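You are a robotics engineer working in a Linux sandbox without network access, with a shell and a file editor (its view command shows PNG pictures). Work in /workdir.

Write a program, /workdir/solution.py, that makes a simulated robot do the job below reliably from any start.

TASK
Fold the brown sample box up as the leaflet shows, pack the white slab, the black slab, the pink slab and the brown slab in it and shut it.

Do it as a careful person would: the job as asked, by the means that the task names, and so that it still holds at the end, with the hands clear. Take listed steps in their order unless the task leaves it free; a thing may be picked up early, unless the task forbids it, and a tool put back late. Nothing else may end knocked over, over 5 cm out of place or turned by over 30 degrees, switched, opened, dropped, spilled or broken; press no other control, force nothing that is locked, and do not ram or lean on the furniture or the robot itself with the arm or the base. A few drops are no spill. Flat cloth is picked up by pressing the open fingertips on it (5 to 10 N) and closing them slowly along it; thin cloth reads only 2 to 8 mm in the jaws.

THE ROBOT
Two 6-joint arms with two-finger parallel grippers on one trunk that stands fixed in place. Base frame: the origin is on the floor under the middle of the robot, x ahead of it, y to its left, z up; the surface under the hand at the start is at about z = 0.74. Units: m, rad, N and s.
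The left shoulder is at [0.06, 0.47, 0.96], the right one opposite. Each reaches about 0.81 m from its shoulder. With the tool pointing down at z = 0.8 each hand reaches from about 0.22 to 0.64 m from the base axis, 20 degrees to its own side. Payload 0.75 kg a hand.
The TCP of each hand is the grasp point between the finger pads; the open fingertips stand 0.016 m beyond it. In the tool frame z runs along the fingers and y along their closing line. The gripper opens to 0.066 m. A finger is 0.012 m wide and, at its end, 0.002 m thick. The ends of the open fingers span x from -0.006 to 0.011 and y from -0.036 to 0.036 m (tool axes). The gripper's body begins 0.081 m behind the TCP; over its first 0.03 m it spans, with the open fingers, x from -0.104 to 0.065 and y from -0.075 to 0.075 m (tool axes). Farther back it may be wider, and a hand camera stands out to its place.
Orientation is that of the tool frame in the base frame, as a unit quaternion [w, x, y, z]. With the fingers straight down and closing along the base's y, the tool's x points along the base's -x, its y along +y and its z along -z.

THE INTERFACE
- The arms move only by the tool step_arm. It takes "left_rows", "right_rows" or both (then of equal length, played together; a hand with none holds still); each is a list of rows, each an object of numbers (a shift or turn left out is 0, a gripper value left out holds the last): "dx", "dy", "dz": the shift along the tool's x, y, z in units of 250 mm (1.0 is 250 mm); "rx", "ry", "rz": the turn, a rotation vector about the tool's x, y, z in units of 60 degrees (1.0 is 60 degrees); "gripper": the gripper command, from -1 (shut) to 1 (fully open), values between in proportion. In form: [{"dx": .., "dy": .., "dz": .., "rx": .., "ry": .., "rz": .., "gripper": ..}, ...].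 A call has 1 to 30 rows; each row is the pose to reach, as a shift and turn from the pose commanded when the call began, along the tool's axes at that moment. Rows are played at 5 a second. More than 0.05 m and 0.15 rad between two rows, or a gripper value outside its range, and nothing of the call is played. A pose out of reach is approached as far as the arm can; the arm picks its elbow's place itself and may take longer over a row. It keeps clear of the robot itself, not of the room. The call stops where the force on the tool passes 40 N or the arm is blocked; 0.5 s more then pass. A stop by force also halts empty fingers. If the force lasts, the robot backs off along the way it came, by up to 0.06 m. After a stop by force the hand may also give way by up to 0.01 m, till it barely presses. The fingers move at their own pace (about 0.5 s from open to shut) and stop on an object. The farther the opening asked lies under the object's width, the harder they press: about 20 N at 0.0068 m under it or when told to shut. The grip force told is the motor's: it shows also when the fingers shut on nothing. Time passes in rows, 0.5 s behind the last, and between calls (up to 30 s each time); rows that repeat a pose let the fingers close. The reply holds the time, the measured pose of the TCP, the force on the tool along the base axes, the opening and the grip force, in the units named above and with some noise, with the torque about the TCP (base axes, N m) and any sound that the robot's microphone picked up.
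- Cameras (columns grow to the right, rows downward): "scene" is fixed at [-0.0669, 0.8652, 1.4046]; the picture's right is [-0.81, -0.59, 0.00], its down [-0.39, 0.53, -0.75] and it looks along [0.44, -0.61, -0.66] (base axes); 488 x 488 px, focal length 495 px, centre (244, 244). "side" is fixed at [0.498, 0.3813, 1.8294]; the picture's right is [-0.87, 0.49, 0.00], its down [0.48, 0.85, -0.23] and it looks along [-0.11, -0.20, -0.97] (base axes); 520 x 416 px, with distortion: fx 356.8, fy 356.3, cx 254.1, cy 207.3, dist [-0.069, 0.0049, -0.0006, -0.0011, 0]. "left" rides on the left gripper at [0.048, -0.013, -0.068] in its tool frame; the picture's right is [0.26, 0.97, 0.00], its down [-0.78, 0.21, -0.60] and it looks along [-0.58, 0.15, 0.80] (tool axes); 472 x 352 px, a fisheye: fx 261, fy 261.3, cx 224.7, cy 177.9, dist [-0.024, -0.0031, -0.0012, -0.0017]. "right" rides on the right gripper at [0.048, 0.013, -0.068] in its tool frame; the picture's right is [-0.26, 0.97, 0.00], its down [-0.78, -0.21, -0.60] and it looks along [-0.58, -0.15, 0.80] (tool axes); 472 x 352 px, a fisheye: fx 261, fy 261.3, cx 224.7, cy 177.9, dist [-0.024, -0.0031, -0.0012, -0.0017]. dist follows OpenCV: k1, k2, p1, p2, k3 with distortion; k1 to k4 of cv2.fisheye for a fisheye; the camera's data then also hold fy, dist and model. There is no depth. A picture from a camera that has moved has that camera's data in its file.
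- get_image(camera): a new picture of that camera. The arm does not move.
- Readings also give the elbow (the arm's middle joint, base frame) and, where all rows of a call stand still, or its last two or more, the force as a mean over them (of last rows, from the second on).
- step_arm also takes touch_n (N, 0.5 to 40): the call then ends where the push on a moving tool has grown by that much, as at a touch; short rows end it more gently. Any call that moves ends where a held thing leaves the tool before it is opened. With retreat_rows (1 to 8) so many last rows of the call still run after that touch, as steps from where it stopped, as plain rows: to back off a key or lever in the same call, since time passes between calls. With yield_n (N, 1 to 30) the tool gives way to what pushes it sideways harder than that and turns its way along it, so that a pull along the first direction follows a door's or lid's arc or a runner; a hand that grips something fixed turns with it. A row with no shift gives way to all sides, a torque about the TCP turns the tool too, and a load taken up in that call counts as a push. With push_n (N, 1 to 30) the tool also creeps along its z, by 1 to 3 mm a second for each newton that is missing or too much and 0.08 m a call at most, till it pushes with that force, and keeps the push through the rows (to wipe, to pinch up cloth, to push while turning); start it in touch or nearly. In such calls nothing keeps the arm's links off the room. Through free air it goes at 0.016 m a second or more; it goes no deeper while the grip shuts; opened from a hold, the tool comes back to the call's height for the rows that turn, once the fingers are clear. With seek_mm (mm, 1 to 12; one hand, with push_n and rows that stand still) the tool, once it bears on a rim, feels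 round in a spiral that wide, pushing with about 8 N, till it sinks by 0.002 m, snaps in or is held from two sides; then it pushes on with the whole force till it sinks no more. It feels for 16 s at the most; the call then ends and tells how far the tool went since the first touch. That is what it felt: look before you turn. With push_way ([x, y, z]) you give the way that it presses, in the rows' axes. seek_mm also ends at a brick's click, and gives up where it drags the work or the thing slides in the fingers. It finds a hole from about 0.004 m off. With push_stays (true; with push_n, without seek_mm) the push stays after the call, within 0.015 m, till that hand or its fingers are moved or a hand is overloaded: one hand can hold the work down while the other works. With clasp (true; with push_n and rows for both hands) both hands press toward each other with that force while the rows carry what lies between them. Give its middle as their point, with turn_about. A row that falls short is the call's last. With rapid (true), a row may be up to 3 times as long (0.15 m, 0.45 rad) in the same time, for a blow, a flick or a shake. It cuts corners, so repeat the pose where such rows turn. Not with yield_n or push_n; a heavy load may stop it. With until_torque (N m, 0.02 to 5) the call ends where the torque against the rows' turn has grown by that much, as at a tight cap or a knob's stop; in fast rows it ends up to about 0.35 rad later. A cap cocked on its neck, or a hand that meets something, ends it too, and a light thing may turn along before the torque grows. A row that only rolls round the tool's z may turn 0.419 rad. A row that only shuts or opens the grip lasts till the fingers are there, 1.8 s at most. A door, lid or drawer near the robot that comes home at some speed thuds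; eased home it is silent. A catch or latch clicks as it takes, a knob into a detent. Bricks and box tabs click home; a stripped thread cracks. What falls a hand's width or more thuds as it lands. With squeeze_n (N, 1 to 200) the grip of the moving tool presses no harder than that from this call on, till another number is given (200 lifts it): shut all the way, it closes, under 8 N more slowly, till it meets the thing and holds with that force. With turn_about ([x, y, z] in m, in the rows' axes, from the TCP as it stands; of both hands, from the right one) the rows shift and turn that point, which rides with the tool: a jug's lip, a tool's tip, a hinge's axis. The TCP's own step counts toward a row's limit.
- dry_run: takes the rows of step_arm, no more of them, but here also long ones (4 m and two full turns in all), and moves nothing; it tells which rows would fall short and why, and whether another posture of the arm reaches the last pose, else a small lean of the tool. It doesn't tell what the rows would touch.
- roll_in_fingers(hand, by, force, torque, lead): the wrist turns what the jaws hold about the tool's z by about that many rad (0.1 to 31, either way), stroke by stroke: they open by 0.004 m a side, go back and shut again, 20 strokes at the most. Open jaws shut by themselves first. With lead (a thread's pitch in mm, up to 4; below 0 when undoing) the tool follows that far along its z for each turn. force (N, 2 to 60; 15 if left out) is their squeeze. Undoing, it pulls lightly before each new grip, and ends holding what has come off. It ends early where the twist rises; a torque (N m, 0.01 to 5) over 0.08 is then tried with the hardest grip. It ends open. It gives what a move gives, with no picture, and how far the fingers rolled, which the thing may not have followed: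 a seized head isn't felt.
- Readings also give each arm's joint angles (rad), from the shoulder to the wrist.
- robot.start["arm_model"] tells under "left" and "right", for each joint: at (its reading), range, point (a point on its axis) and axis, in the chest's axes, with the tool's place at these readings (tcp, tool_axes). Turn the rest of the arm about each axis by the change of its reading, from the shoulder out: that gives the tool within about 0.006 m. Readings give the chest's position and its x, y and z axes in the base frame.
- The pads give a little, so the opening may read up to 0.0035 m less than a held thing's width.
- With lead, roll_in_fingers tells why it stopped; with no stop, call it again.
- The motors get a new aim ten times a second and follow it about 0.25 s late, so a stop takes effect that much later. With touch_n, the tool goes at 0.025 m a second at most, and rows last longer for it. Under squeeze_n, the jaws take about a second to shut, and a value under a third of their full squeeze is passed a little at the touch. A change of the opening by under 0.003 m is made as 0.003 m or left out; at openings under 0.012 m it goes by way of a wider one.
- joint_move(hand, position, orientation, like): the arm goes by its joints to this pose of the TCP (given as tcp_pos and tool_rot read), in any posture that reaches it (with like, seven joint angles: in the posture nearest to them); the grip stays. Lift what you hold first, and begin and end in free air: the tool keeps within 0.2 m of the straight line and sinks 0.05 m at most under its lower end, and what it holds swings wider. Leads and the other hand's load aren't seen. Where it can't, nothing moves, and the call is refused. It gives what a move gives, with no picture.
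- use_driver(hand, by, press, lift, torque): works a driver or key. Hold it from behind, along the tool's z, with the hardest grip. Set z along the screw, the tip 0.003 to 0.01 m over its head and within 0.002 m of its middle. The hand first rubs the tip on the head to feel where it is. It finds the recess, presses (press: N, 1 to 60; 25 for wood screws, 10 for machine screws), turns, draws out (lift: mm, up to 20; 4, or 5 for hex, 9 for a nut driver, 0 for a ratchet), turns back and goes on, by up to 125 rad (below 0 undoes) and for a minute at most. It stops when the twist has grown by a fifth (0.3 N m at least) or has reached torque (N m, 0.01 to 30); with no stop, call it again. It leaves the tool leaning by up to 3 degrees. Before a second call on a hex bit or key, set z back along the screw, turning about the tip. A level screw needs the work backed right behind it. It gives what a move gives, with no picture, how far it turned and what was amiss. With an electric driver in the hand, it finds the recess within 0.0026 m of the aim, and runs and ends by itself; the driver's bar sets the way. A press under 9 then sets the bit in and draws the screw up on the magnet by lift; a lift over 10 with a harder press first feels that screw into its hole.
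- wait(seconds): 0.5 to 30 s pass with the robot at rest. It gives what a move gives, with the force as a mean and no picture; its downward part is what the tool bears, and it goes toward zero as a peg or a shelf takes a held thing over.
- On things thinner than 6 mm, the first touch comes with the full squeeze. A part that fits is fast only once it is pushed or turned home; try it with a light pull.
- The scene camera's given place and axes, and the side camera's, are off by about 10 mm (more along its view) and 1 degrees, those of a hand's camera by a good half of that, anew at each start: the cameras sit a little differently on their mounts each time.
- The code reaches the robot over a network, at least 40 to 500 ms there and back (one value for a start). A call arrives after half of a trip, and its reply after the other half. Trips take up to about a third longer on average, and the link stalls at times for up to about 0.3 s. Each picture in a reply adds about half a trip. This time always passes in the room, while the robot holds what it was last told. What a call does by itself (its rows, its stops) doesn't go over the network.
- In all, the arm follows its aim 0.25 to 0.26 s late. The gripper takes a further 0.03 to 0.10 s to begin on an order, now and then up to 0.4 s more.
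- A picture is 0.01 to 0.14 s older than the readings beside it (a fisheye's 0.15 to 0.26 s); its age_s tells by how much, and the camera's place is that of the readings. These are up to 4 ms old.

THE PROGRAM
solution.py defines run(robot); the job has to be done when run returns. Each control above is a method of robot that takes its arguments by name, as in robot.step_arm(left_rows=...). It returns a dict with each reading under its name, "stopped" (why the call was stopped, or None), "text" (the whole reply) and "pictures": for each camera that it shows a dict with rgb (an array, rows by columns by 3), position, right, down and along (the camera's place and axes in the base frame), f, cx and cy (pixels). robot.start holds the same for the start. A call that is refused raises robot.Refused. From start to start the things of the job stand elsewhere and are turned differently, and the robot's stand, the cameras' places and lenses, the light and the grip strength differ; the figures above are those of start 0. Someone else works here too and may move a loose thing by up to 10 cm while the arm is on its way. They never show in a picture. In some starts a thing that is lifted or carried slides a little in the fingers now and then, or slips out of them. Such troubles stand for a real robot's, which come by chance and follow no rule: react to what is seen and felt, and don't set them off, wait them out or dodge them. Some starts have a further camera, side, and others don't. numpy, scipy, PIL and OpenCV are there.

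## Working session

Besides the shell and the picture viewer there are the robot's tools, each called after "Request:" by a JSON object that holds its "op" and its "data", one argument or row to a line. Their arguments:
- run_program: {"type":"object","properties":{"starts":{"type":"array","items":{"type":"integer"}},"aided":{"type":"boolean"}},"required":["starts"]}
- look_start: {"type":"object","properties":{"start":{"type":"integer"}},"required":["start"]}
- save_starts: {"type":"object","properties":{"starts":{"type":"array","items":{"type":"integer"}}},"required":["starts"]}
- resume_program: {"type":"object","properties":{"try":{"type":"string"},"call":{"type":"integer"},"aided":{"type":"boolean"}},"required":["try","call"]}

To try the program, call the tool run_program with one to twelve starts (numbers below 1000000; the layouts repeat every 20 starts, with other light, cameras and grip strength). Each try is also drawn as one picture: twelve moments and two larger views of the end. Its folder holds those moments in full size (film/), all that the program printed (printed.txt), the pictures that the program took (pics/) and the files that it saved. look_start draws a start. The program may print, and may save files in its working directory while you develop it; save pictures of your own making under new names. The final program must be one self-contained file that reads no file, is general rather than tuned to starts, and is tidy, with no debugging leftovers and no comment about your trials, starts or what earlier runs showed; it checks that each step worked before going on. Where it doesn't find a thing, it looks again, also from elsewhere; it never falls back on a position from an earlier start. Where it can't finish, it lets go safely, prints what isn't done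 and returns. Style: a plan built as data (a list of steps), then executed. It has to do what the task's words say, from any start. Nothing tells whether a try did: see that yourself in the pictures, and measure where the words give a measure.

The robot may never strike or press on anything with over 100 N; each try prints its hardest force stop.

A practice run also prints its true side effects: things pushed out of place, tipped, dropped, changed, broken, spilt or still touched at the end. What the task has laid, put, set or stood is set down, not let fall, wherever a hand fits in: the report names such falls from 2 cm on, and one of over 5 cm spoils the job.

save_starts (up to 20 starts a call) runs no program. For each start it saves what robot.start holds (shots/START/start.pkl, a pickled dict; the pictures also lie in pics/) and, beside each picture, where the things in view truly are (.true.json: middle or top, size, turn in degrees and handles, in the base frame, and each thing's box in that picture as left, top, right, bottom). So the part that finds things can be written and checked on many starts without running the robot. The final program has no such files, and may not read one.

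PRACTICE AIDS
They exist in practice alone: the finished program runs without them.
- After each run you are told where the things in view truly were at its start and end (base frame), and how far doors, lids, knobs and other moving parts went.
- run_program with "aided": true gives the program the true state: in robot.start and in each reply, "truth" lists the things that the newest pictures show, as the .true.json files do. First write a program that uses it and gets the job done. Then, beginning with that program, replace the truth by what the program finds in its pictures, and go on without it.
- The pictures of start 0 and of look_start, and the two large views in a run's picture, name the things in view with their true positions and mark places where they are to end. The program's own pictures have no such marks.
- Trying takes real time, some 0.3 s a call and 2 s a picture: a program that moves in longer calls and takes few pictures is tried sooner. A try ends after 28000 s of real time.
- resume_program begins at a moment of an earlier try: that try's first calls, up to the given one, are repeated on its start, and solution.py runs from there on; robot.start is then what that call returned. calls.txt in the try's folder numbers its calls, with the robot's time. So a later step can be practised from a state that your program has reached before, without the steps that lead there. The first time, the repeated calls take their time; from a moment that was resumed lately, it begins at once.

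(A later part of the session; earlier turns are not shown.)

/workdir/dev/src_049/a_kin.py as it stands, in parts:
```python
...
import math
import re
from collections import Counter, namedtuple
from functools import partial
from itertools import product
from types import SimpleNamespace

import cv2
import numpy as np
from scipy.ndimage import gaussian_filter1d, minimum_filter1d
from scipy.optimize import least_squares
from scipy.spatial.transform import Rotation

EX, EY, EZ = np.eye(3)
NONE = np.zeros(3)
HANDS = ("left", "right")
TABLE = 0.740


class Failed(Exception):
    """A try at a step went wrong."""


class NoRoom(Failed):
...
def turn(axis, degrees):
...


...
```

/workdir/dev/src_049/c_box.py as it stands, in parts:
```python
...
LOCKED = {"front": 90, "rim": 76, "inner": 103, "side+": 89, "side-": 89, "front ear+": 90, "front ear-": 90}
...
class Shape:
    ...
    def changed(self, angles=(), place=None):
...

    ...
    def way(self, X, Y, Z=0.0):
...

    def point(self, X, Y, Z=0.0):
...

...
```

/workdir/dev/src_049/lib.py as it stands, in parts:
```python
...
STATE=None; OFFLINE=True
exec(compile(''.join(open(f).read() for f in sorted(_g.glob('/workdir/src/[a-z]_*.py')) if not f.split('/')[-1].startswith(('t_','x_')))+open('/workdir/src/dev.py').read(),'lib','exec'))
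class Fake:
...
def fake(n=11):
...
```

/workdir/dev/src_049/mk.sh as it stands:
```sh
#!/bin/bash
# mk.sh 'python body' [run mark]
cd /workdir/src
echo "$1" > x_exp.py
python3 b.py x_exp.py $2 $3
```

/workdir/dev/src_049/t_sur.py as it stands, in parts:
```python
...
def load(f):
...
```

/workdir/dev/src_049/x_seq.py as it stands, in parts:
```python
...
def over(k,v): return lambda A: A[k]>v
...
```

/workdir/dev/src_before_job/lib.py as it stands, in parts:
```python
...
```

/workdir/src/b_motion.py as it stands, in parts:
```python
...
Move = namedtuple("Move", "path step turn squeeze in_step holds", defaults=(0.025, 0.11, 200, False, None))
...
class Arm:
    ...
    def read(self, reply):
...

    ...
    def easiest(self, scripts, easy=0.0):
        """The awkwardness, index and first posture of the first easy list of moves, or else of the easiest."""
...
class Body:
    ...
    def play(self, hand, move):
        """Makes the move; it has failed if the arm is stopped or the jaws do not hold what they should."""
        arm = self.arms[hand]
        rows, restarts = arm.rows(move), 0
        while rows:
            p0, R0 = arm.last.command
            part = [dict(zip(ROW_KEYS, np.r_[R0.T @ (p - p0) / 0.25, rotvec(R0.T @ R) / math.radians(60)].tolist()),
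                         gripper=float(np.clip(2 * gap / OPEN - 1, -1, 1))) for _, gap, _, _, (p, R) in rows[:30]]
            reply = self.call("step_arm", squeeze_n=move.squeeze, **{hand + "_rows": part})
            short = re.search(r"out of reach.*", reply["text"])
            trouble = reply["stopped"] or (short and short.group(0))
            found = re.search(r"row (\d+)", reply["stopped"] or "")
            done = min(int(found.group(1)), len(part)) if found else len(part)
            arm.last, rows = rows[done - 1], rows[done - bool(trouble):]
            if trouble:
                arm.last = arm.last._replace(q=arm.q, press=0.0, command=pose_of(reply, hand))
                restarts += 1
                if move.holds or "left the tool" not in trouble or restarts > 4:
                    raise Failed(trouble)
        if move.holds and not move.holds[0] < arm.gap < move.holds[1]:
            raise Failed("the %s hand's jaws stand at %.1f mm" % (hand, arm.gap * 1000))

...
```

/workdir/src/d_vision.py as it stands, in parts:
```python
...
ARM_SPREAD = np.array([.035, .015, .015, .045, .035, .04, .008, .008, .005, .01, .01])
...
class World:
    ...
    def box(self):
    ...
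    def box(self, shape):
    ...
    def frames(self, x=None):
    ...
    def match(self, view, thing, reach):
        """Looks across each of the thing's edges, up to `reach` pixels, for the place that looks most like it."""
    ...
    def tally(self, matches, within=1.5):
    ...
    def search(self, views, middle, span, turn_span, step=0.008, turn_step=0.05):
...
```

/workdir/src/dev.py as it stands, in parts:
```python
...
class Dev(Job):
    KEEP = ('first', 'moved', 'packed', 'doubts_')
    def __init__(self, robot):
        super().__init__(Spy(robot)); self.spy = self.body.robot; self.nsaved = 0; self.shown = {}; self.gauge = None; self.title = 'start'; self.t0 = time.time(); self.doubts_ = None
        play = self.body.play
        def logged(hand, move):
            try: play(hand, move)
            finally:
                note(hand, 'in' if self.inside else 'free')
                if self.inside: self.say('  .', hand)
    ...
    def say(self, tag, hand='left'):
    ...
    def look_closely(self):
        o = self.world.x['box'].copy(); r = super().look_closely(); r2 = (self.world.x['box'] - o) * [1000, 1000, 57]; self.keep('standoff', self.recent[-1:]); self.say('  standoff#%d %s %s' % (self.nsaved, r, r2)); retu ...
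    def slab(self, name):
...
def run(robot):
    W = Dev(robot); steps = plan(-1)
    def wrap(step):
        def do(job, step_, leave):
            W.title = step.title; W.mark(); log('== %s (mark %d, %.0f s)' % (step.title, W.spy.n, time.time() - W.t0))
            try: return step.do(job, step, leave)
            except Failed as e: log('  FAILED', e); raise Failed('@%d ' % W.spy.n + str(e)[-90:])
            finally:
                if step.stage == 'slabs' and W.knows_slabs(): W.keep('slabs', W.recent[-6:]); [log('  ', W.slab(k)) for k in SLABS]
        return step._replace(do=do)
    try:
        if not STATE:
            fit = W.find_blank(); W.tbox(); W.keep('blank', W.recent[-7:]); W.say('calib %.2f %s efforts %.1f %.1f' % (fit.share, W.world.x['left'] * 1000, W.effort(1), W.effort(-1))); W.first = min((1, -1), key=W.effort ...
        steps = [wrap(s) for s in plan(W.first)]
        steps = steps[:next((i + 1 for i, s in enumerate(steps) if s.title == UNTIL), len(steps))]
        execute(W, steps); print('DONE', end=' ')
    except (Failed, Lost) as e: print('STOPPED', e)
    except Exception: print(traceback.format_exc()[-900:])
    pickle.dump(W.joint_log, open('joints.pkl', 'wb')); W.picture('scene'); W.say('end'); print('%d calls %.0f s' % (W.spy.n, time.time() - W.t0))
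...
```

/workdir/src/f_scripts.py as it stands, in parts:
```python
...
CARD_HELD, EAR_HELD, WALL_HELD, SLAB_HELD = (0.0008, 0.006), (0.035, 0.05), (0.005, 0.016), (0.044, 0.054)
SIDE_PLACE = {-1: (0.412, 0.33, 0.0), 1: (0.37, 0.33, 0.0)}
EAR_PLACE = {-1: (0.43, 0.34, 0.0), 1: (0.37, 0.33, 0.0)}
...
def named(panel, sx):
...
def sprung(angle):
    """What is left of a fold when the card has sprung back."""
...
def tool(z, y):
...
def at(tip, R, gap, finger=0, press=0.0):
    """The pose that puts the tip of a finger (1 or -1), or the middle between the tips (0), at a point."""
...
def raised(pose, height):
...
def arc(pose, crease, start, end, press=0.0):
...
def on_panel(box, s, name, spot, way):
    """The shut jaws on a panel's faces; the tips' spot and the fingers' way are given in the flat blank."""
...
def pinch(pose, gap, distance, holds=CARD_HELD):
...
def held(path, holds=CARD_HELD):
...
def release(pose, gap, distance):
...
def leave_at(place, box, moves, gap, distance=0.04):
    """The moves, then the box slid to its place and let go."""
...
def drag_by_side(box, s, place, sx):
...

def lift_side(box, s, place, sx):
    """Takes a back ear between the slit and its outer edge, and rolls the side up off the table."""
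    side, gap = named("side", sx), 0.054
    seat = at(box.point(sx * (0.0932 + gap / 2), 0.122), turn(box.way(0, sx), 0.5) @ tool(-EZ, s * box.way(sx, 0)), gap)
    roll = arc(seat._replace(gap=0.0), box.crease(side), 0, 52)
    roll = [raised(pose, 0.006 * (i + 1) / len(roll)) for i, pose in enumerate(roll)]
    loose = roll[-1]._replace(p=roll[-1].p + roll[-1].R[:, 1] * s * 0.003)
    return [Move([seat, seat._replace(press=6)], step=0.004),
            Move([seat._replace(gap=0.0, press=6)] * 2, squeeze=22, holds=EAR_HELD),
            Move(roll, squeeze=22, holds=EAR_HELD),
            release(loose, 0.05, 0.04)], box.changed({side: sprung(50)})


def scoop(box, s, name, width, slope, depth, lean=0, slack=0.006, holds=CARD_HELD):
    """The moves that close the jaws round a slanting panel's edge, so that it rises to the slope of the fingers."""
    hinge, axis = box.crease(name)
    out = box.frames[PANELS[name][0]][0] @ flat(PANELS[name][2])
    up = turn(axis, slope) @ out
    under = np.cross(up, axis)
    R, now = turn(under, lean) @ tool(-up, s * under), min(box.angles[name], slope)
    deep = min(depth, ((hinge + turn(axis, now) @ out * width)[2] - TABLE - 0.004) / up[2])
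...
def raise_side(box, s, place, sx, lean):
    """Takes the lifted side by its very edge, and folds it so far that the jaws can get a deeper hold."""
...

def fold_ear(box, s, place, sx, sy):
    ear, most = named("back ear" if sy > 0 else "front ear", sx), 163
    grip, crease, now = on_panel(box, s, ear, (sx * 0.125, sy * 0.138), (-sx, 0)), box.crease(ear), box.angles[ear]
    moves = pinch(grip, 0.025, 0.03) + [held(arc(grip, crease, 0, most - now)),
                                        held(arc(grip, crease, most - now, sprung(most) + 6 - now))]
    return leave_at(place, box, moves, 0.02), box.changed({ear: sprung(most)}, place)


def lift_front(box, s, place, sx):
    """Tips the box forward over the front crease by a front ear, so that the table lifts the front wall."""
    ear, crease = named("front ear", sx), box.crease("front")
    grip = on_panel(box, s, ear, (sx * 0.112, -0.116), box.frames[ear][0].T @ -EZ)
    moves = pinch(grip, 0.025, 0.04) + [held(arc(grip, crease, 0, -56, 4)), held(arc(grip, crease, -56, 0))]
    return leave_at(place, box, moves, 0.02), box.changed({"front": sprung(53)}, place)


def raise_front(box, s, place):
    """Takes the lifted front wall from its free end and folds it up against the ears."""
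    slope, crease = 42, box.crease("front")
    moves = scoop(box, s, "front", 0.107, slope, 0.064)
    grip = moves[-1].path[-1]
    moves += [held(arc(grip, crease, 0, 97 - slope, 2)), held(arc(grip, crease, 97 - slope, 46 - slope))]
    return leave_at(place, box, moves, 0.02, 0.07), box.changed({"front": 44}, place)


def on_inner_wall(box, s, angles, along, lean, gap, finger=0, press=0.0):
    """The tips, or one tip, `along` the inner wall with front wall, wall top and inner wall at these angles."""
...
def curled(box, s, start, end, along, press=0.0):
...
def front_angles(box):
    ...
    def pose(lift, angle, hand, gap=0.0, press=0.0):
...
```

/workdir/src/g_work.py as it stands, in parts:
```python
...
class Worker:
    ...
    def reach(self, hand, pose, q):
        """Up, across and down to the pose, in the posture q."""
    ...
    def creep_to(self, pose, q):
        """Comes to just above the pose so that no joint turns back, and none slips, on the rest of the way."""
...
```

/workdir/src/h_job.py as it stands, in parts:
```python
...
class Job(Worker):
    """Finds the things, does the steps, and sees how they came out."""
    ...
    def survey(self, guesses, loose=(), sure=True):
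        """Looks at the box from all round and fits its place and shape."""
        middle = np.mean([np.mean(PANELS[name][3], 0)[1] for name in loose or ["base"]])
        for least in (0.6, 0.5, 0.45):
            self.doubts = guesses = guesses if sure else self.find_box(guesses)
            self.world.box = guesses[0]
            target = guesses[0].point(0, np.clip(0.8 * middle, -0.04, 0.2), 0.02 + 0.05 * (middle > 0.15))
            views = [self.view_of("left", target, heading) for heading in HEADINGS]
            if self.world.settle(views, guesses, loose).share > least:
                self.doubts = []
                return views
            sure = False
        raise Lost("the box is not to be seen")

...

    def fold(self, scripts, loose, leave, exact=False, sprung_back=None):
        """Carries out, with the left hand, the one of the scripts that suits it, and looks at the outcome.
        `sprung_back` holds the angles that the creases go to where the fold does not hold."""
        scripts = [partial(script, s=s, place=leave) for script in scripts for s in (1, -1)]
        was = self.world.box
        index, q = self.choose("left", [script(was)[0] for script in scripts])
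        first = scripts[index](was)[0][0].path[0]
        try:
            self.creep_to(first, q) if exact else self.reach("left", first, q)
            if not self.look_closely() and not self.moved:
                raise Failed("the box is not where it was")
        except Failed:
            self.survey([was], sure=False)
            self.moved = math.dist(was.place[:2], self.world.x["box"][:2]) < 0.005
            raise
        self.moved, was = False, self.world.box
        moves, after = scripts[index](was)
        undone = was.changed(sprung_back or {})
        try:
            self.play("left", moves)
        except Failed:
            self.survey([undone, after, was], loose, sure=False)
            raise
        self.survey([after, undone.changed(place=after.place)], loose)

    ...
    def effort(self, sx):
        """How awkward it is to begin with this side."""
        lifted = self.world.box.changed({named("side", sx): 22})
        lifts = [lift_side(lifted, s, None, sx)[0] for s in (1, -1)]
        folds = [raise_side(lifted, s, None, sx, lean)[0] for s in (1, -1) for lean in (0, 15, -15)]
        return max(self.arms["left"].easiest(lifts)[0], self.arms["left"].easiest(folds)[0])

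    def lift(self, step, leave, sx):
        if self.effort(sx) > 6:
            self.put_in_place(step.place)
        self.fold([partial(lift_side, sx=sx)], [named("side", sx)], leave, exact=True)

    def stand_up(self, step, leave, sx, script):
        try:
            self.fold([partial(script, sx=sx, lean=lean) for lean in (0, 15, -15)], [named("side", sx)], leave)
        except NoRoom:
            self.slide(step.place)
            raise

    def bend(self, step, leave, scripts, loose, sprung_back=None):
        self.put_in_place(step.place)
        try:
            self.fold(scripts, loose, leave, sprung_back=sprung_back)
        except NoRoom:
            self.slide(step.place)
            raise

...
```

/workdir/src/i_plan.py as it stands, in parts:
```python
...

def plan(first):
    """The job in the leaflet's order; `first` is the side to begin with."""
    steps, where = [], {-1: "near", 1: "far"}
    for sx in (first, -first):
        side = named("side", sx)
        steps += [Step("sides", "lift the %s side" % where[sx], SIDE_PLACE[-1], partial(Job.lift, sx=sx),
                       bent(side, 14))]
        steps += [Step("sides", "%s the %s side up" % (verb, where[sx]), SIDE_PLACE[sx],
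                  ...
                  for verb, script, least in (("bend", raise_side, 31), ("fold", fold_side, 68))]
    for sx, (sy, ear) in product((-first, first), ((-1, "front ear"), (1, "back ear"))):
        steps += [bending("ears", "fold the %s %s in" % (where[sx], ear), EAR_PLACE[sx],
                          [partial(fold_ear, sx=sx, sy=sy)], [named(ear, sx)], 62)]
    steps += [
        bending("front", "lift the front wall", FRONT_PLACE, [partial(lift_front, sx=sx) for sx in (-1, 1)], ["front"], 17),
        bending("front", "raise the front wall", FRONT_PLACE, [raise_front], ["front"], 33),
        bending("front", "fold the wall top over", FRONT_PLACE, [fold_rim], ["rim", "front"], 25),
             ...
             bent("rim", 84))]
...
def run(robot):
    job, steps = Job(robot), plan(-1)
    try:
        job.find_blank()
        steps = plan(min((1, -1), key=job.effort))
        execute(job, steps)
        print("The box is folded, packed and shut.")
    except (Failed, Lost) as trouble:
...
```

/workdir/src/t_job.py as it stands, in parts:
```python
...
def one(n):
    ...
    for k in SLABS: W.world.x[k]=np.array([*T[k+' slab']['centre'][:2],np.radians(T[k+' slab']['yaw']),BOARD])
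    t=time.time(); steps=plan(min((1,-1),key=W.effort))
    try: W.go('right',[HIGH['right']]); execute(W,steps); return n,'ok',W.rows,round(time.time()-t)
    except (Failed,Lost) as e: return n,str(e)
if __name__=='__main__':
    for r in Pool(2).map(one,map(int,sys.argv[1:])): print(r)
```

```bash
cd /workdir/runs; grep -v standoff 050_start4/log.txt | cut -c1-140 | sed -n '1,22p;44,92p'; echo; echo '#### 7';  grep -v standoff 050_start7/log.txt | cut -c1-140 | sed -n '1,62p'
```

```text
calib 0.94 [  3.5   3.   -2.2  63.4 -18.7  55.8  -0.7  -0.3   0.4   1.3  -7.7] efforts 0.9 120.6 | box 288,194 y-6 
== lift the far side (mark 21, 27 s)
  . e[0 3 2] F[-7  6 25] g55.9 | box 289,194 y-6 
  . e[3 0 3] F[-14   7  20] g0.0 | box 288,193 y-6 
  . e[ 0  0 -1] F[-3  1 -9] g20.4 | box 294,192 y-6 
  find#3 [ 4.5  2.4 -1.1] | box 294,192 y-6 
  survey#4 q0.96 S+0 d[ 0 -1  0]  | box 294,192 y-6 
  FAILED the left hand's jaws stand at 0.0 mm
== lift the far side (mark 43, 59 s)
  . e[1 2 3] F[-10   8  21] g55.1 | box 294,192 y-7 
  . e[3 0 3] F[-3  4 18] g0.0 | box 290,190 y-6 
  . e[ 1 -1  0] F[ 6 -3 -7] g20.0 | box 287,190 y-6 
  find#6 [-3.1  1.8 -1.7] | box 287,190 y-6 
  survey#7 q0.95 S+-0 d[ 0  0 -1]  | box 287,190 y-6 
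  FAILED the left hand's jaws stand at 0.0 mm
== lift the far side (mark 65, 89 s)
  . e[0 2 3] F[-12   8  20] g54.8 | box 287,190 y-7 
  . e[2 0 3] F[-7  5 19] g0.0 | box 286,189 y-7 
  . e[-3  0 -2] F[-3  2 -8] g19.6 | box 292,188 y-7 
  find#9 [ 4.3  1.7 -0.6] | box 292,188 y-7 
  survey#10 q0.97 S+-1 d[0 0 0]  | box 292,188 y-7 
  FAILED the left hand's jaws stand at 0.0 mm
  . e[-1  0  1] F[ 4 -3  3] g50.0 | box 287,186 y-7 
  . e[1 0 0] F[ 15 -13  -3] g5.6 | box 277,184 y-5 S+=67 
  . e[-1  0  2] F[-17  13   5] g2.2 | box 286,185 y-7 
  . e[0 0 0] F[-19  16   2] g36.3 | box 286,185 y-7 S+=46 
  survey#20 q0.96 S+48 d[0 0 0]  | box 286,185 y-7 
== fold the far side up (mark 168, 257 s)
  . e[1 0 2] F[ 4 -2  6] g32.9 | box 286,185 y-7 
  . e[1 0 0] F[11 -8 -6] g4.4 | box 283,186 y-7 t1 S+=75 
  . e[-2  0  0] F[-16   4   2] g4.4 | box 355,321 y-1 t1 
  . e[ 0  1 -1] F[-16   6   2] g1.9 | box 363,324 y-1 S+=78 
  . e[-1  1  0] F[-17   4   2] g1.9 | box 363,325 y-2 
  . e[-1  0  0] F[-17   5   2] g1.9 | box 363,326 y-1 
  . e[0 0 0] F[-17   3   2] g1.9 | box 364,326 y-1 
  . e[-1 -1  0] F[-18   6   2] g1.9 | box 404,323 y-1 
  . e[-1  0 -1] F[-4  0 -7] g30.0 | box 404,323 y-1 
  survey#22 q0.96 S+78 d[0 0 0]  | box 404,323 y-1 
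== lift the near side (mark 198, 418 s)
  . e[0 1 2] F[-15   4  28] g52.5 | box 407,323 y-1 
  . e[0 0 0] F[-2 -1  9] g11.1 | box 416,321 y-2 
  . e[ 2  1 -1] F[ -3   0 -11] g21.1 | box 415,321 y-1 
  find#24 [-1.4  1.7 -1.6] | box 415,321 y-1 
  survey#25 q0.96 S-1 d[-1  0 -1]  | box 415,321 y-1 
  FAILED stopped in row 1 (left hand): the force on the tool passed its limit at 52 N (the readings are from after the stop); the commanded 
== lift the near side (mark 220, 446 s)
  . e[0 1 2] F[-13   4  27] g52.9 | box 416,321 y-1 
  . e[3 0 2] F[-13   5  24] g44.0 | box 415,321 y-1 
  . e[0 0 0] F[ 3  0 -1] g0.0 | box 406,321 y-1 
  . e[0 1 2] F[ -3   1 -10] g20.0 | box 406,321 y-1 
  find#27 [-1.2  0.8 -1.9] | box 406,321 y-1 
  survey#28 q0.95 S-1 d[ 0  0 -1]  | box 406,321 y-1 
  FAILED stopped in row 4 (left hand): the held thing left the tool; the commanded pose is now the measured one
== lift the near side (mark 243, 478 s)
  . e[-1  0  0] F[-4  3 21] g55.1 | box 406,321 y-1 
  . e[-4  0  0] F[-8  3 26] g44.4 | box 400,321 y-1 
  . e[-1  0  2] F[-12   1   6] g44.4 | box 404,321 y-1 t3 S-=48 
  . e[-3  1 -1] F[-10   0  -2] g50.3 | box 405,320 y-1 S-=19 
  survey#30 q0.94 S-20 d[-1  0  0]  | box 405,320 y-1 
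== bend the near side up (mark 262, 506 s)
  . e[2 0 2] F[ 3 -1  6] g25.2 | box 405,320 y-1 
  . e[1 0 0] F[10 -2  9] g2.2 | box 405,320 y-1 
  . e[ 1 -1  0] F[16 -4  3] g2.2 | box 405,320 y-1 
  . e[-2  0  0] F[-4  0 -7] g20.0 | box 405,320 y-1 
  survey#32 q0.93  d[0 0 0]  | box 405,320 y-1 
  FAILED the left hand has no room to work there
== bend the near side up (mark 279, 529 s)
  . e[1 0 3] F[ 5 -1  5] g24.8 | box 405,320 y-1 
  . e[1 0 2] F[-8  4  6] g1.9 | box 406,320 y-1 S+=75 
  . e[ 1 -1  2] F[22 -6 -5] g1.9 | box 405,320 y-1 
  . e[-1 -1 -1] F[-2  2 -9] g20.0 | box 405,320 y-1 

#### 7
calib 0.94 [  1.3  -3.7   4.5  -9.  -12.6  38.8  -0.1   0.1  -0.5 -19.3  -2. ] efforts 0.5 125.6 | box 316,169 y10 
== lift the far side (mark 21, 26 s)
  . e[2 0 2] F[-1  5 19] g54.0 | box 316,169 y10 
  . e[-1 -1  2] F[-4  4 23] g44.3 | box 317,169 y10 
  . e[ 1 -2  1] F[ 5 -3  4] g43.9 | box 322,167 y11 t2 S+=49 
  . e[ 0 -1  1] F[ 6 -7 -9] g49.8 | box 321,167 y11 S+=20 
  survey#3 q0.91 S+22 d[ 1  1 -1]  | box 321,167 y11 
== bend the far side up (mark 41, 64 s)
  . e[1 0 1] F[ 4 -3  4] g49.8 | box 321,167 y11 
  . e[2 0 2] F[ 14 -11  -5] g6.3 | box 310,168 y10 t1 S+=63 
  . e[-1 -1  3] F[-15   9   5] g1.9 | box 321,170 y10 S+=68 
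  . e[-2  0 -1] F[-4  1 -6] g35.7 | box 319,171 y10 S+=48 
  survey#5 q0.91 S+50 d[ 1  0 -1]  | box 319,171 y10 
== fold the far side up (mark 58, 97 s)
  . e[1 0 1] F[ 5 -2  4] g31.7 | box 319,171 y10 
  . e[0 0 0] F[ 5 -3  0] g13.4 | box 312,171 y8 S+=53 
  . e[ 2 -3  9] F[-3  1 -8] g23.7 | box 311,171 y8 S+=48 
  find#7 [9.3 3.8 0.5] | box 311,171 y8 
  survey#8 q0.90 S+50 d[1 1 0]  | box 311,171 y8 
  FAILED stopped in row 4 (left hand): the held thing left the tool; the commanded pose is now the measured one
== fold the far side up (mark 78, 128 s)
  . e[ 0 -1  1] F[ 4 -2  4] g31.7 | box 311,171 y8 
  . e[0 0 0] F[-3  3  0] g11.3 | box 304,172 y6 S+=55 
  . e[ 4 -3  9] F[-4  1 -7] g20.8 | box 303,172 y6 S+=48 
  find#10 [11.7  3.6  1.3] | box 303,172 y6 
  survey#11 q0.90 S+50 d[1 0 0]  | box 303,172 y6 
  FAILED stopped in row 4 (left hand): the held thing left the tool; the commanded pose is now the measured one
== fold the far side up (mark 98, 159 s)
  . e[0 0 0] F[0 0 5] g31.7 | box 303,172 y6 
  . e[0 0 0] F[ 5 -4  1] g6.1 | box 304,172 y6 t1 S+=72 
  . e[ 4 -2  8] F[-2  2 -8] g19.5 | box 291,172 y4 S+=48 
  find#13 [-1.4  3.2 -1.1] | box 291,172 y4 
  survey#14 q0.92 S+50 d[1 1 0]  | box 291,172 y4 
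  FAILED stopped in row 6 (left hand): the held thing left the tool; the commanded pose is now the measured one
== fold the far side up (mark 118, 191 s)
  . e[0 0 0] F[ 4 -3  5] g31.3 | box 291,172 y4 
  . e[ 0  1 -1] F[ 14 -10  -6] g1.9 | box 292,173 y3 t1 S+=84 
  . e[-1 -1 -1] F[-15   4   3] g2.1 | box 367,330 y0 t1 
  . e[-1 -1 -1] F[-16   5   2] g1.9 | box 368,332 y-1 S+=77 
  . e[-1  1 -2] F[-15   4   2] g1.9 | box 368,334 y0 
  . e[-1  1 -1] F[-17   4   2] g1.9 | box 368,335 y-1 
  . e[ 0  0 -1] F[-16   5   2] g1.9 | box 369,335 y0 
  . e[-1  1 -2] F[-18   4   3] g1.9 | box 410,335 y0 
  . e[0 0 0] F[-3  0 -7] g29.8 | box 410,335 y0 
  survey#16 q0.94 S+79 d[1 0 0]  | box 410,335 y0 
== lift the near side (mark 148, 346 s)
  . e[2 0 2] F[ 5  3 22] g53.8 | box 410,335 y0 
  . e[2 0 2] F[-1  4 17] g44.1 | box 410,335 y0 
  . e[1 0 1] F[-12   1   6] g44.1 | box 407,335 y0 t2 S-=50 
  . e[ 0 -1  0] F[-9  0  1] g50.2 | box 407,335 y0 S-=21 
  survey#18 q0.90 S-21 d[-1 -1 -1]  | box 407,335 y0 
== bend the near side up (mark 167, 377 s)
  . e[0 1 0] F[ 3 -4  6] g51.0 | box 407,335 y0 
  . e[ 1 -1 -1] F[-6  4  2] g6.3 | box 421,329 y-2 t1 S-=64 
  . e[ 1 -1  1] F[ 6 -5 -2] g1.9 | box 407,333 y0 S-=68 
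  . e[-1  0 -1] F[  0   3 -10] g35.7 | box 407,333 y0 S-=53 
  survey#20 q0.93 S-52 d[ 0  0 -1]  | box 407,333 y0 
== fold the near side up (mark 184, 414 s)
  . e[-1  0  1] F[ 3 -3  6] g30.9 | box 407,333 y0 
  . e[-1 -2  0] F[-10   5   2] g1.9 | box 407,331 y-1 t1 S-=84 
  . e[-1 -1  0] F[-9  6  2] g1.9 | box 410,330 y0 t1 
  . e[1 1 0] F[10 -5 -7] g1.9 | box 411,333 y0 t1 S-=78 
```

```bash
cd /workdir
sed -n '/^def fold_rim/,/^def press_rim/p' dev/src_049/f_scripts.py
cat > src/t_place2.py <<'E'
from lib import *
from multiprocessing import Pool
def one(a):
    x,y=a; out=[]
    for seed in range(3):
        rng=np.random.default_rng(seed+3); W=fake(11); W.world.x['left']=rng.normal(size=11)*ARM_SPREAD*[.1,.5,.5,1,1,1,.1,.1,.2,1,1]
        if seed==0: W.world.x['left']=np.array([3.5,3.,-2.2,63.4,-18.7,55.8,-0.7,-0.3,0.4,1.3,-7.7])/1000
        b=W.world.box.changed({'side+':78,'side-':20},(x,y,0)); A=W.arms['left']
        c=lambda S:round(min(99,A.easiest(S)[0]),1)
        out.append((c([raise_side(b,s,None,-1,l)[0] for s in (1,-1) for l in (0,15,-15)]),c([drag_by_side(b,s,b.place,1)[0] for s in (1,-1)])))
    return a,out
if __name__=='__main__':
    for r in Pool(2).map(one,[(x,y) for y in (.28,.33,.38) for x in (.41,.425,.44)]): print(r[0],np.array(r[1]).T.tolist())
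E
cd src; python3 t_place2.py
```

```text
def fold_rim(box, s, place):
    """Grips across the inner wall's crease, so that only the wall top's crease can bend, and curls it over."""
    along, now = -0.0045, front_angles(box)
    grip = on_inner_wall(box, s, now, along, sum(now) - 90, 0.0)
    keys = [now, (65, 30, 0), (70, 92, 0), (48, 46, 2)]
    moves = pinch(grip, 0.02, 0.065) + [held(curled(box, s, a, b, along, press))
                                        for a, b, press in zip(keys, keys[1:], (6, 6, 0))]
    return moves + [release(moves[-1].path[-1], 0.02, 0.065)], box.changed({"front": 46, "rim": 37, "inner": 0})


def fold_inner_wall(box, s, place):
    """Curls the wall over the ears, changes from the outer finger to the inner one while holding it down,
    and squeezes the inner wall against the front wall, lifting its tabs over the floor."""
    now, near, far = front_angles(box), 0.020, 0.033
    on_wall = partial(on_inner_wall, box, s)

    def astride(height, lean, gap, press=0.0):
        R = turn(box.way(-1, 0), lean) @ tool(-EZ, s * box.way(0, -1))
        return at(box.point(0, -0.098, height), R, gap, s, press)

    def squeezing(*poses):
        return Move([pose._replace(gap=0.0) for pose in poses], step=0.003, turn=0.04)

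    grip = on_wall(now, near, sum(now) - 90, 0.0)
    return pinch(grip, 0.024, 0.045) + [
        held(curled(box, s, now, (85, 68, 10), near)),
        Move([on_wall((85, 72, 9), near, 70, 0.014, 1, 4)] * 2),
        Move([on_wall((88, 79, 10), near, 35, 0.030, 1, 6), on_wall((90, 86, 11), near, -15, 0.036, 1, 8)],
             in_step=True),
        Move([on_wall((90, 86, 11), near, -15, 0.013, 1, 8)], step=0.0018, in_step=True),
        Move([on_wall((90, 86, 11), near, 7, 0.013, 1, 8), on_wall((90, 87, 13), far, 20, 0.013, -1, 7)]),
        Move([on_wall((90, 87, 13), far, 20, 0.058, -1, 7)], step=0.0018, in_step=True),
        Move([on_wall((90, 88, 28), far, 3, 0.050, -1, 8), on_wall((90, 88, 36), far, 0, 0.042, -1, 8),
              on_wall((90, 88, 52), far, 0, 0.032, -1, 8)], step=0.003, in_step=True),
        Move([astride(0.028, 0, 0.028), astride(0.016, 0, 0.026)], step=0.003, turn=0.04),
        squeezing(astride(0.016, 0, 0.022), astride(0.017, -6, 0.02), astride(0.017, -9, 0.014)),
        squeezing(astride(0.016, 0, 0.010, 5), astride(0.016, 8, 0.010, 8)),
        squeezing(astride(0.018, 0, 0.010))._replace(holds=WALL_HELD),
        release(astride(0.018, 0, 0.010), 0.04, 0.05),
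    ], box.changed(LOCKED)


def press_rim(box, s, place):
(0.41, 0.28) [[8.1, 0.3, 1.4], [0.1, 0.1, 0.1]]
(0.425, 0.28) [[0.2, 0.3, 0.3], [0.4, 0.4, 0.4]]
(0.44, 0.28) [[0.2, 0.3, 0.3], [2.0, 2.0, 2.1]]
(0.41, 0.33) [[10.4, 0.3, 2.2], [0.2, 0.1, 0.1]]
(0.425, 0.33) [[0.3, 0.3, 0.3], [0.4, 0.4, 0.4]]
(0.44, 0.33) [[0.3, 0.3, 0.3], [1.9, 1.9, 1.9]]
(0.41, 0.38) [[11.5, 0.3, 2.7], [0.2, 0.2, 0.2]]
(0.425, 0.38) [[0.3, 0.3, 0.3], [0.4, 0.4, 0.4]]
(0.44, 0.38) [[0.3, 0.3, 0.3], [1.9, 1.9, 1.9]]
```

```bash
cd /workdir/src; python3 - <<'E'
import re
def sub(f,a,b,n=1):
    s=open(f).read(); assert a in s,(f,a[:50]); open(f,'w').write(s.replace(a,b,n))
def func(f,name,new):
    s=open(f).read(); m=re.search(r'^def %s\(.*?(?=\n\n\n(def |class |#)|\Z)'%name,s,re.S|re.M); assert m,name
    open(f,'w').write(s[:m.start()]+new.strip('\n')+s[m.end():])
open('ed.py','w').write('''import re
def sub(f,a,b,n=1):
    s=open(f).read(); assert a in s,(f,a[:50]); open(f,'w').write(s.replace(a,b,n))
def func(f,name,new):
    s=open(f).read(); m=re.search(r'^def %s\\(.*?(?=\\n\\n\\n|\\n?\\Z)'%name,s,re.S|re.M); assert m,name
    open(f,'w').write(s[:m.start()]+new.strip('\\n')+s[m.end():])
def meth(f,name,new):
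    s=open(f).read(); m=re.search(r'^    def %s\\(.*?(?=\\n\\n    (def |# -|@)|\\n\\n\\n|\\n?\\Z)'%name,s,re.S|re.M); assert m,name
    new=new.strip('\\n'); open(f,'w').write(s[:m.start()-(0 if new else 2)]+new+s[m.end():])
''')
E
python3 - <<'E'
import sys; sys.path.insert(0,'/workdir/src')
import os; os.chdir('/workdir/src')
from ed import *
F='f_scripts.py'
sub(F,'SIDE_PLACE = {-1: (0.412,','SIDE_PLACE = {-1: (0.422,')
func(F,'lift_side','''
def lift_side(box, s, place, sx):
    """The outer fingertip pushes the blank along by a back ear, which sets the inner one over the slit beside the
    ear. The jaws take the ear by its edges and roll the side up off the table."""
    side, push = named("side", sx), 0.006
    pushed = box.changed(place=[*box.point(-sx * push, 0)[:2], box.place[2]])

    def outer(X, lean, press=0.0):
        R = turn(box.way(0, sx), lean) @ tool(-EZ, s * box.way(sx, 0))
        return at(box.point(sx * X, 0.122), R, 0.047, s, press)

    start, seat = outer(0.146, 8), outer(0.140 - push, 0.5, 6)
    roll = arc(seat._replace(gap=0.0), pushed.crease(side), 0, 52)
    roll = [raised(pose, 0.006 * (i + 1) / len(roll)) for i, pose in enumerate(roll)]
    loose = roll[-1]._replace(p=roll[-1].p + roll[-1].R[:, 1] * s * 0.003)
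    return [Move([raised(start, 0.02), start, outer(0.146, 8, 3), outer(0.141 - push, 8, 3), seat], step=0.004, turn=0.03),
            Move([seat._replace(gap=0.0)] * 2, squeeze=22, holds=EAR_HELD),
            Move(roll, squeeze=22, holds=EAR_HELD),
            release(loose, 0.05, 0.04)], pushed.changed({side: sprung(50)})
''')
func(F,'fold_ear','''
def fold_ear(box, s, place, sx, sy):
    """A front ear is left with enough spring to keep it against the front wall while that is folded over it."""
    ear, most = named("back ear" if sy > 0 else "front ear", sx), 163 if sy > 0 else FRONT_MOST
    grip, crease, now = on_panel(box, s, ear, (sx * 0.125, sy * 0.138), (-sx, 0)), box.crease(ear), box.angles[ear]
    moves = pinch(grip, 0.025, 0.03) + [held(arc(grip, crease, 0, most - now)),
                                        held(arc(grip, crease, most - now, sprung(most) + 6 - now))]
    return leave_at(place, box, moves, 0.02), box.changed({ear: sprung(most)}, place)
''')
sub(F,'RELAY =','FRONT_MOST = 133\nRELAY =')
func(F,'lift_front','''
def lift_front(box, s, place, sx):
    """Tips the box forward over the front crease by a front ear, so that the table lifts the front wall."""
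    ear, crease = named("front ear", sx), box.crease("front")
    grip = on_panel(box, s, ear, (sx * 0.112, -0.116), box.frames[ear][0].T @ -EZ)
    squaring = arc(grip, box.crease(ear), 0, 92 - box.angles[ear])
    moves = pinch(grip, 0.025, 0.04) + [held(squaring + arc(squaring[-1], crease, 0, -56, 5)),
                                        held(arc(squaring[-1], crease, -56, 0, 5) + squaring[::-1])]
    return leave_at(place, box, moves, 0.02), box.changed({"front": sprung(53)}, place)
''')
func(F,'raise_front','''
def raise_front(box, s, place):
    """Takes the lifted front wall from its free end and folds it up against the ears; not so far if the jaws cannot
    yet get well past the wall top's crease."""
    slope, crease, most = 42, box.crease("front"), 104 if box.angles["front"] > 27 else 90
    moves = scoop(box, s, "front", 0.107, slope, 0.074)
    grip = moves[-1].path[-1]
    moves += [held(arc(grip, crease, 0, most - slope, 2)), held(arc(grip, crease, most - slope, 50 - slope))]
    return leave_at(place, box, moves, 0.02, 0.08), box.changed({"front": sprung(most - 10)}, place)
''')
func(F,'fold_rim','''
def fold_rim(box, s, place):
    """Grips across the inner wall's crease, so that only the wall top's crease can bend, and curls it over."""
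    along, now = -0.0045, front_angles(box)
    grip = on_inner_wall(box, s, now, along, sum(now) - 90, 0.0)
    keys = [now, (88, 12, 0), (90, 71, 0), (50, 33, 2)]
    moves = pinch(grip, 0.02, 0.065) + [held(curled(box, s, a, b, along, 1)) for a, b in zip(keys, keys[1:])]
    return moves + [release(moves[-1].path[-1], 0.02, 0.065)], box.changed({"front": 46, "rim": 31, "inner": 0})
''')
func(F,'fold_inner_wall','''
def fold_inner_wall(box, s, place):
    """Curls the wall over the ears and changes from the outer finger to the inner one while holding it down. Then
    squeezes the inner wall against the front wall, leaning so that the tabs can drop into their slots."""
    now, near, far = front_angles(box), 0.020, 0.033
    on_wall = partial(on_inner_wall, box, s)

    def astride(height, lean, gap, press=0.0):
        R = turn(box.way(-1, 0), lean) @ tool(-EZ, s * box.way(0, -1))
        return at(box.point(0, -0.098, height), R, gap, s, press)

    def squeezing(*poses):
        return Move([pose._replace(gap=0.0) for pose in poses], step=0.003, turn=0.04)

    return pinch(on_wall(now, near, sum(now) - 90, 0.0), 0.024, 0.045) + [
        held(curled(box, s, now, (87, 65, 11), near, 1)),
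        Move([on_wall((87, 70, 10), near, 70, 0.014, 1, 4)] * 2),
        Move([on_wall((89, 79, 10), near, 35, 0.030, 1, 6), on_wall((90, 86, 11), near, -15, 0.036, 1, 8)],
             in_step=True),
        Move([on_wall((90, 86, 11), near, -15, 0.013, 1, 8)], step=0.0018, in_step=True),
        Move([on_wall((90, 86, 11), near, 7, 0.013, 1, 8), on_wall((90, 87, 13), far, 20, 0.013, -1, 7)]),
        Move([on_wall((90, 87, 13), far, 20, 0.058, -1, 7)], step=0.0018, in_step=True),
        Move([on_wall((90, 88, 28), far, 3, 0.050, -1, 8), on_wall((90, 88, 36), far, 0, 0.042, -1, 8),
              on_wall((90, 88, 52), far, 0, 0.032, -1, 8)], step=0.003, in_step=True),
        Move([astride(0.028, 0, 0.028), astride(0.016, 0, 0.026)], step=0.003, turn=0.04),
        squeezing(astride(0.016, 0, 0.022), astride(0.017, -6, 0.02), astride(0.017, -9, 0.014)),
        squeezing(astride(0.016, 0, 0.010, 5), astride(0.015, 10, 0.010, 10)),
        Move([astride(0.011, 10, 0.021, 6)] * 2, step=0.001),
        release(astride(0.012, 10, 0.021), 0.04, 0.05),
    ], box.changed(LOCKED)
''')
sub('b_motion.py','''                if move.holds or "left the tool" not in trouble or restarts > 4:''','''                if "left the tool" not in trouble or restarts > 4 or move.holds and arm.gap < move.holds[0]:''')
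meth('g_work.py','creep_to','')
sub('h_job.py','leave, exact=False, sprung_back','leave, sprung_back')
sub('h_job.py','self.creep_to(first, q) if exact else self.reach("left", first, q)','self.reach("left", first, q)')
sub('h_job.py',', leave, exact=True)',', leave)')
sub('h_job.py','(0.6, 0.5, 0.45)','(0.82, 0.75, 0.6)')
sub('i_plan.py','[named(ear, sx)], 62)]','[named(ear, sx)], 65 + 10 * sy)]')
sub('i_plan.py','["front"], 33),','["front"], 41),')
sub('dev.py',"self.say('  standoff#%d %s %s' % (self.nsaved, r, r2)); return r","self.say('  standoff#%d %s %s q%.2f' % (self.nsaved, r, r2, self.world.tally([self.world.match(self.recent[-1], 'box', 2)]).share)); return r")
E
cat > t_place2.py <<'E'
from lib import *
from multiprocessing import Pool
def one(a):
    x,y=a; out=[]
    for seed in range(3):
        rng=np.random.default_rng(seed+3); W=fake(11); W.world.x['left']=rng.normal(size=11)*ARM_SPREAD*[.1,.5,.5,1,1,1,.1,.1,.2,1,1]
        if seed==0: W.world.x['left']=np.array([3.5,3.,-2.2,63.4,-18.7,55.8,-0.7,-0.3,0.4,1.3,-7.7])/1000
        W.world.box=W.world.box.changed(place=(x,y,0))
        out.append([round(min(99,W.effort(s)),1) for s in (1,-1)])
    return a,out
if __name__=='__main__':
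    for r in Pool(2).map(one,[(x,y) for y in (.25,.33) for x in (.35,.37,.39,.41,.425)]): print(r[0],np.array(r[1]).T.tolist())
E
python3 t_place2.py; python3 t_jump.py 2>&1 | tail -5
```

```text
(0.35, 0.25) [[1.0, 0.9, 2.6], [77.4, 77.3, 88.1]]
(0.37, 0.25) [[1.0, 0.9, 2.5], [76.6, 61.6, 57.3]]
(0.39, 0.25) [[1.0, 0.9, 2.7], [37.8, 24.3, 30.4]]
(0.41, 0.25) [[2.5, 2.4, 4.2], [7.9, 0.3, 1.7]]
(0.425, 0.25) [[4.1, 4.0, 5.7], [0.4, 0.3, 0.5]]
(0.35, 0.33) [[1.1, 1.1, 1.0], [80.8, 70.6, 89.8]]
(0.37, 0.33) [[1.1, 1.0, 1.1], [76.1, 64.8, 57.3]]
(0.39, 0.33) [[1.0, 1.1, 1.1], [40.5, 25.3, 31.3]]
(0.41, 0.33) [[2.6, 2.6, 2.5], [12.7, 0.4, 1.3]]
(0.425, 0.33) [[4.1, 4.0, 4.0], [0.5, 0.4, 0.6]]
lw-1 max turn 5 max step 40
flap max turn 5 max step 120
wing-1 max turn 26 max step 44
wing+1 max turn 26 max step 44
shut max turn 21 max step 190
```

```bash
cd /workdir/src; python3 - <<'E'
from ed import *
P='i_plan.py'
sub(P,'''def plan(first):
    """The job in the leaflet's order; `first` is the side to begin with."""''','''def plan():
    """The job in the leaflet's order."""''')
sub(P,'for sx in (first, -first):','for sx in (1, -1):')
sub(P,'SIDE_PLACE[-1], partial(Job.lift','SIDE_PLACE[sx], partial(Job.lift')
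sub(P,'product((-first, first),','product((-1, 1),')
sub(P,'Job(robot), plan(-1)','Job(robot), plan()')
sub(P,'        steps = plan(min((1, -1), key=job.effort))\n','')
sub('h_job.py','if self.effort(sx) > 6:','if self.effort(sx) > 3:')
sub('h_job.py','How awkward it is to begin with this side.','How awkward it is to lift and bend this side where the box stands.')
sub('dev.py','steps = plan(-1)','steps = plan()'); sub('dev.py','; W.first = min((1, -1), key=W.effort)',''); sub('dev.py','plan(W.first)','plan()'); sub('dev.py',"'first', ","")
sub('t_job.py','plan(min((1,-1),key=W.effort))','plan()')
E
python3 - <<'E'
import json,glob
for n in range(20):
    T={t['name']:t for f in glob.glob(f'/workdir/shots/{n}/pics/*.true.json') for t in json.load(open(f))['things']}; b=T['brown sample box']; w=T['sample job board']
    print(n,[round(v*1000) for v in b['centre'][:2]],round(b['yaw']),[round(v*1000) for v in w['centre'][:2]],end=' | ')
E
python3 t_job.py 0 1 3 5; ./mk.sh "UNTIL='press the tabs home'"
```

```text
0 [430, 306] 2 [470, -131] | 1 [377, 180] 2 [392, -145] | 2 [391, 263] -1 [500, -111] | (0, 'ok', 2571, 6)
(1, 'ok', 2535, 6)
(3, 'ok', 2533, 6)
(5, 'ok', 2527, 6)Traceback (most recent call last):
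  File "<stdin>", line 3, in <module>
KeyError: 'sample job board'
```

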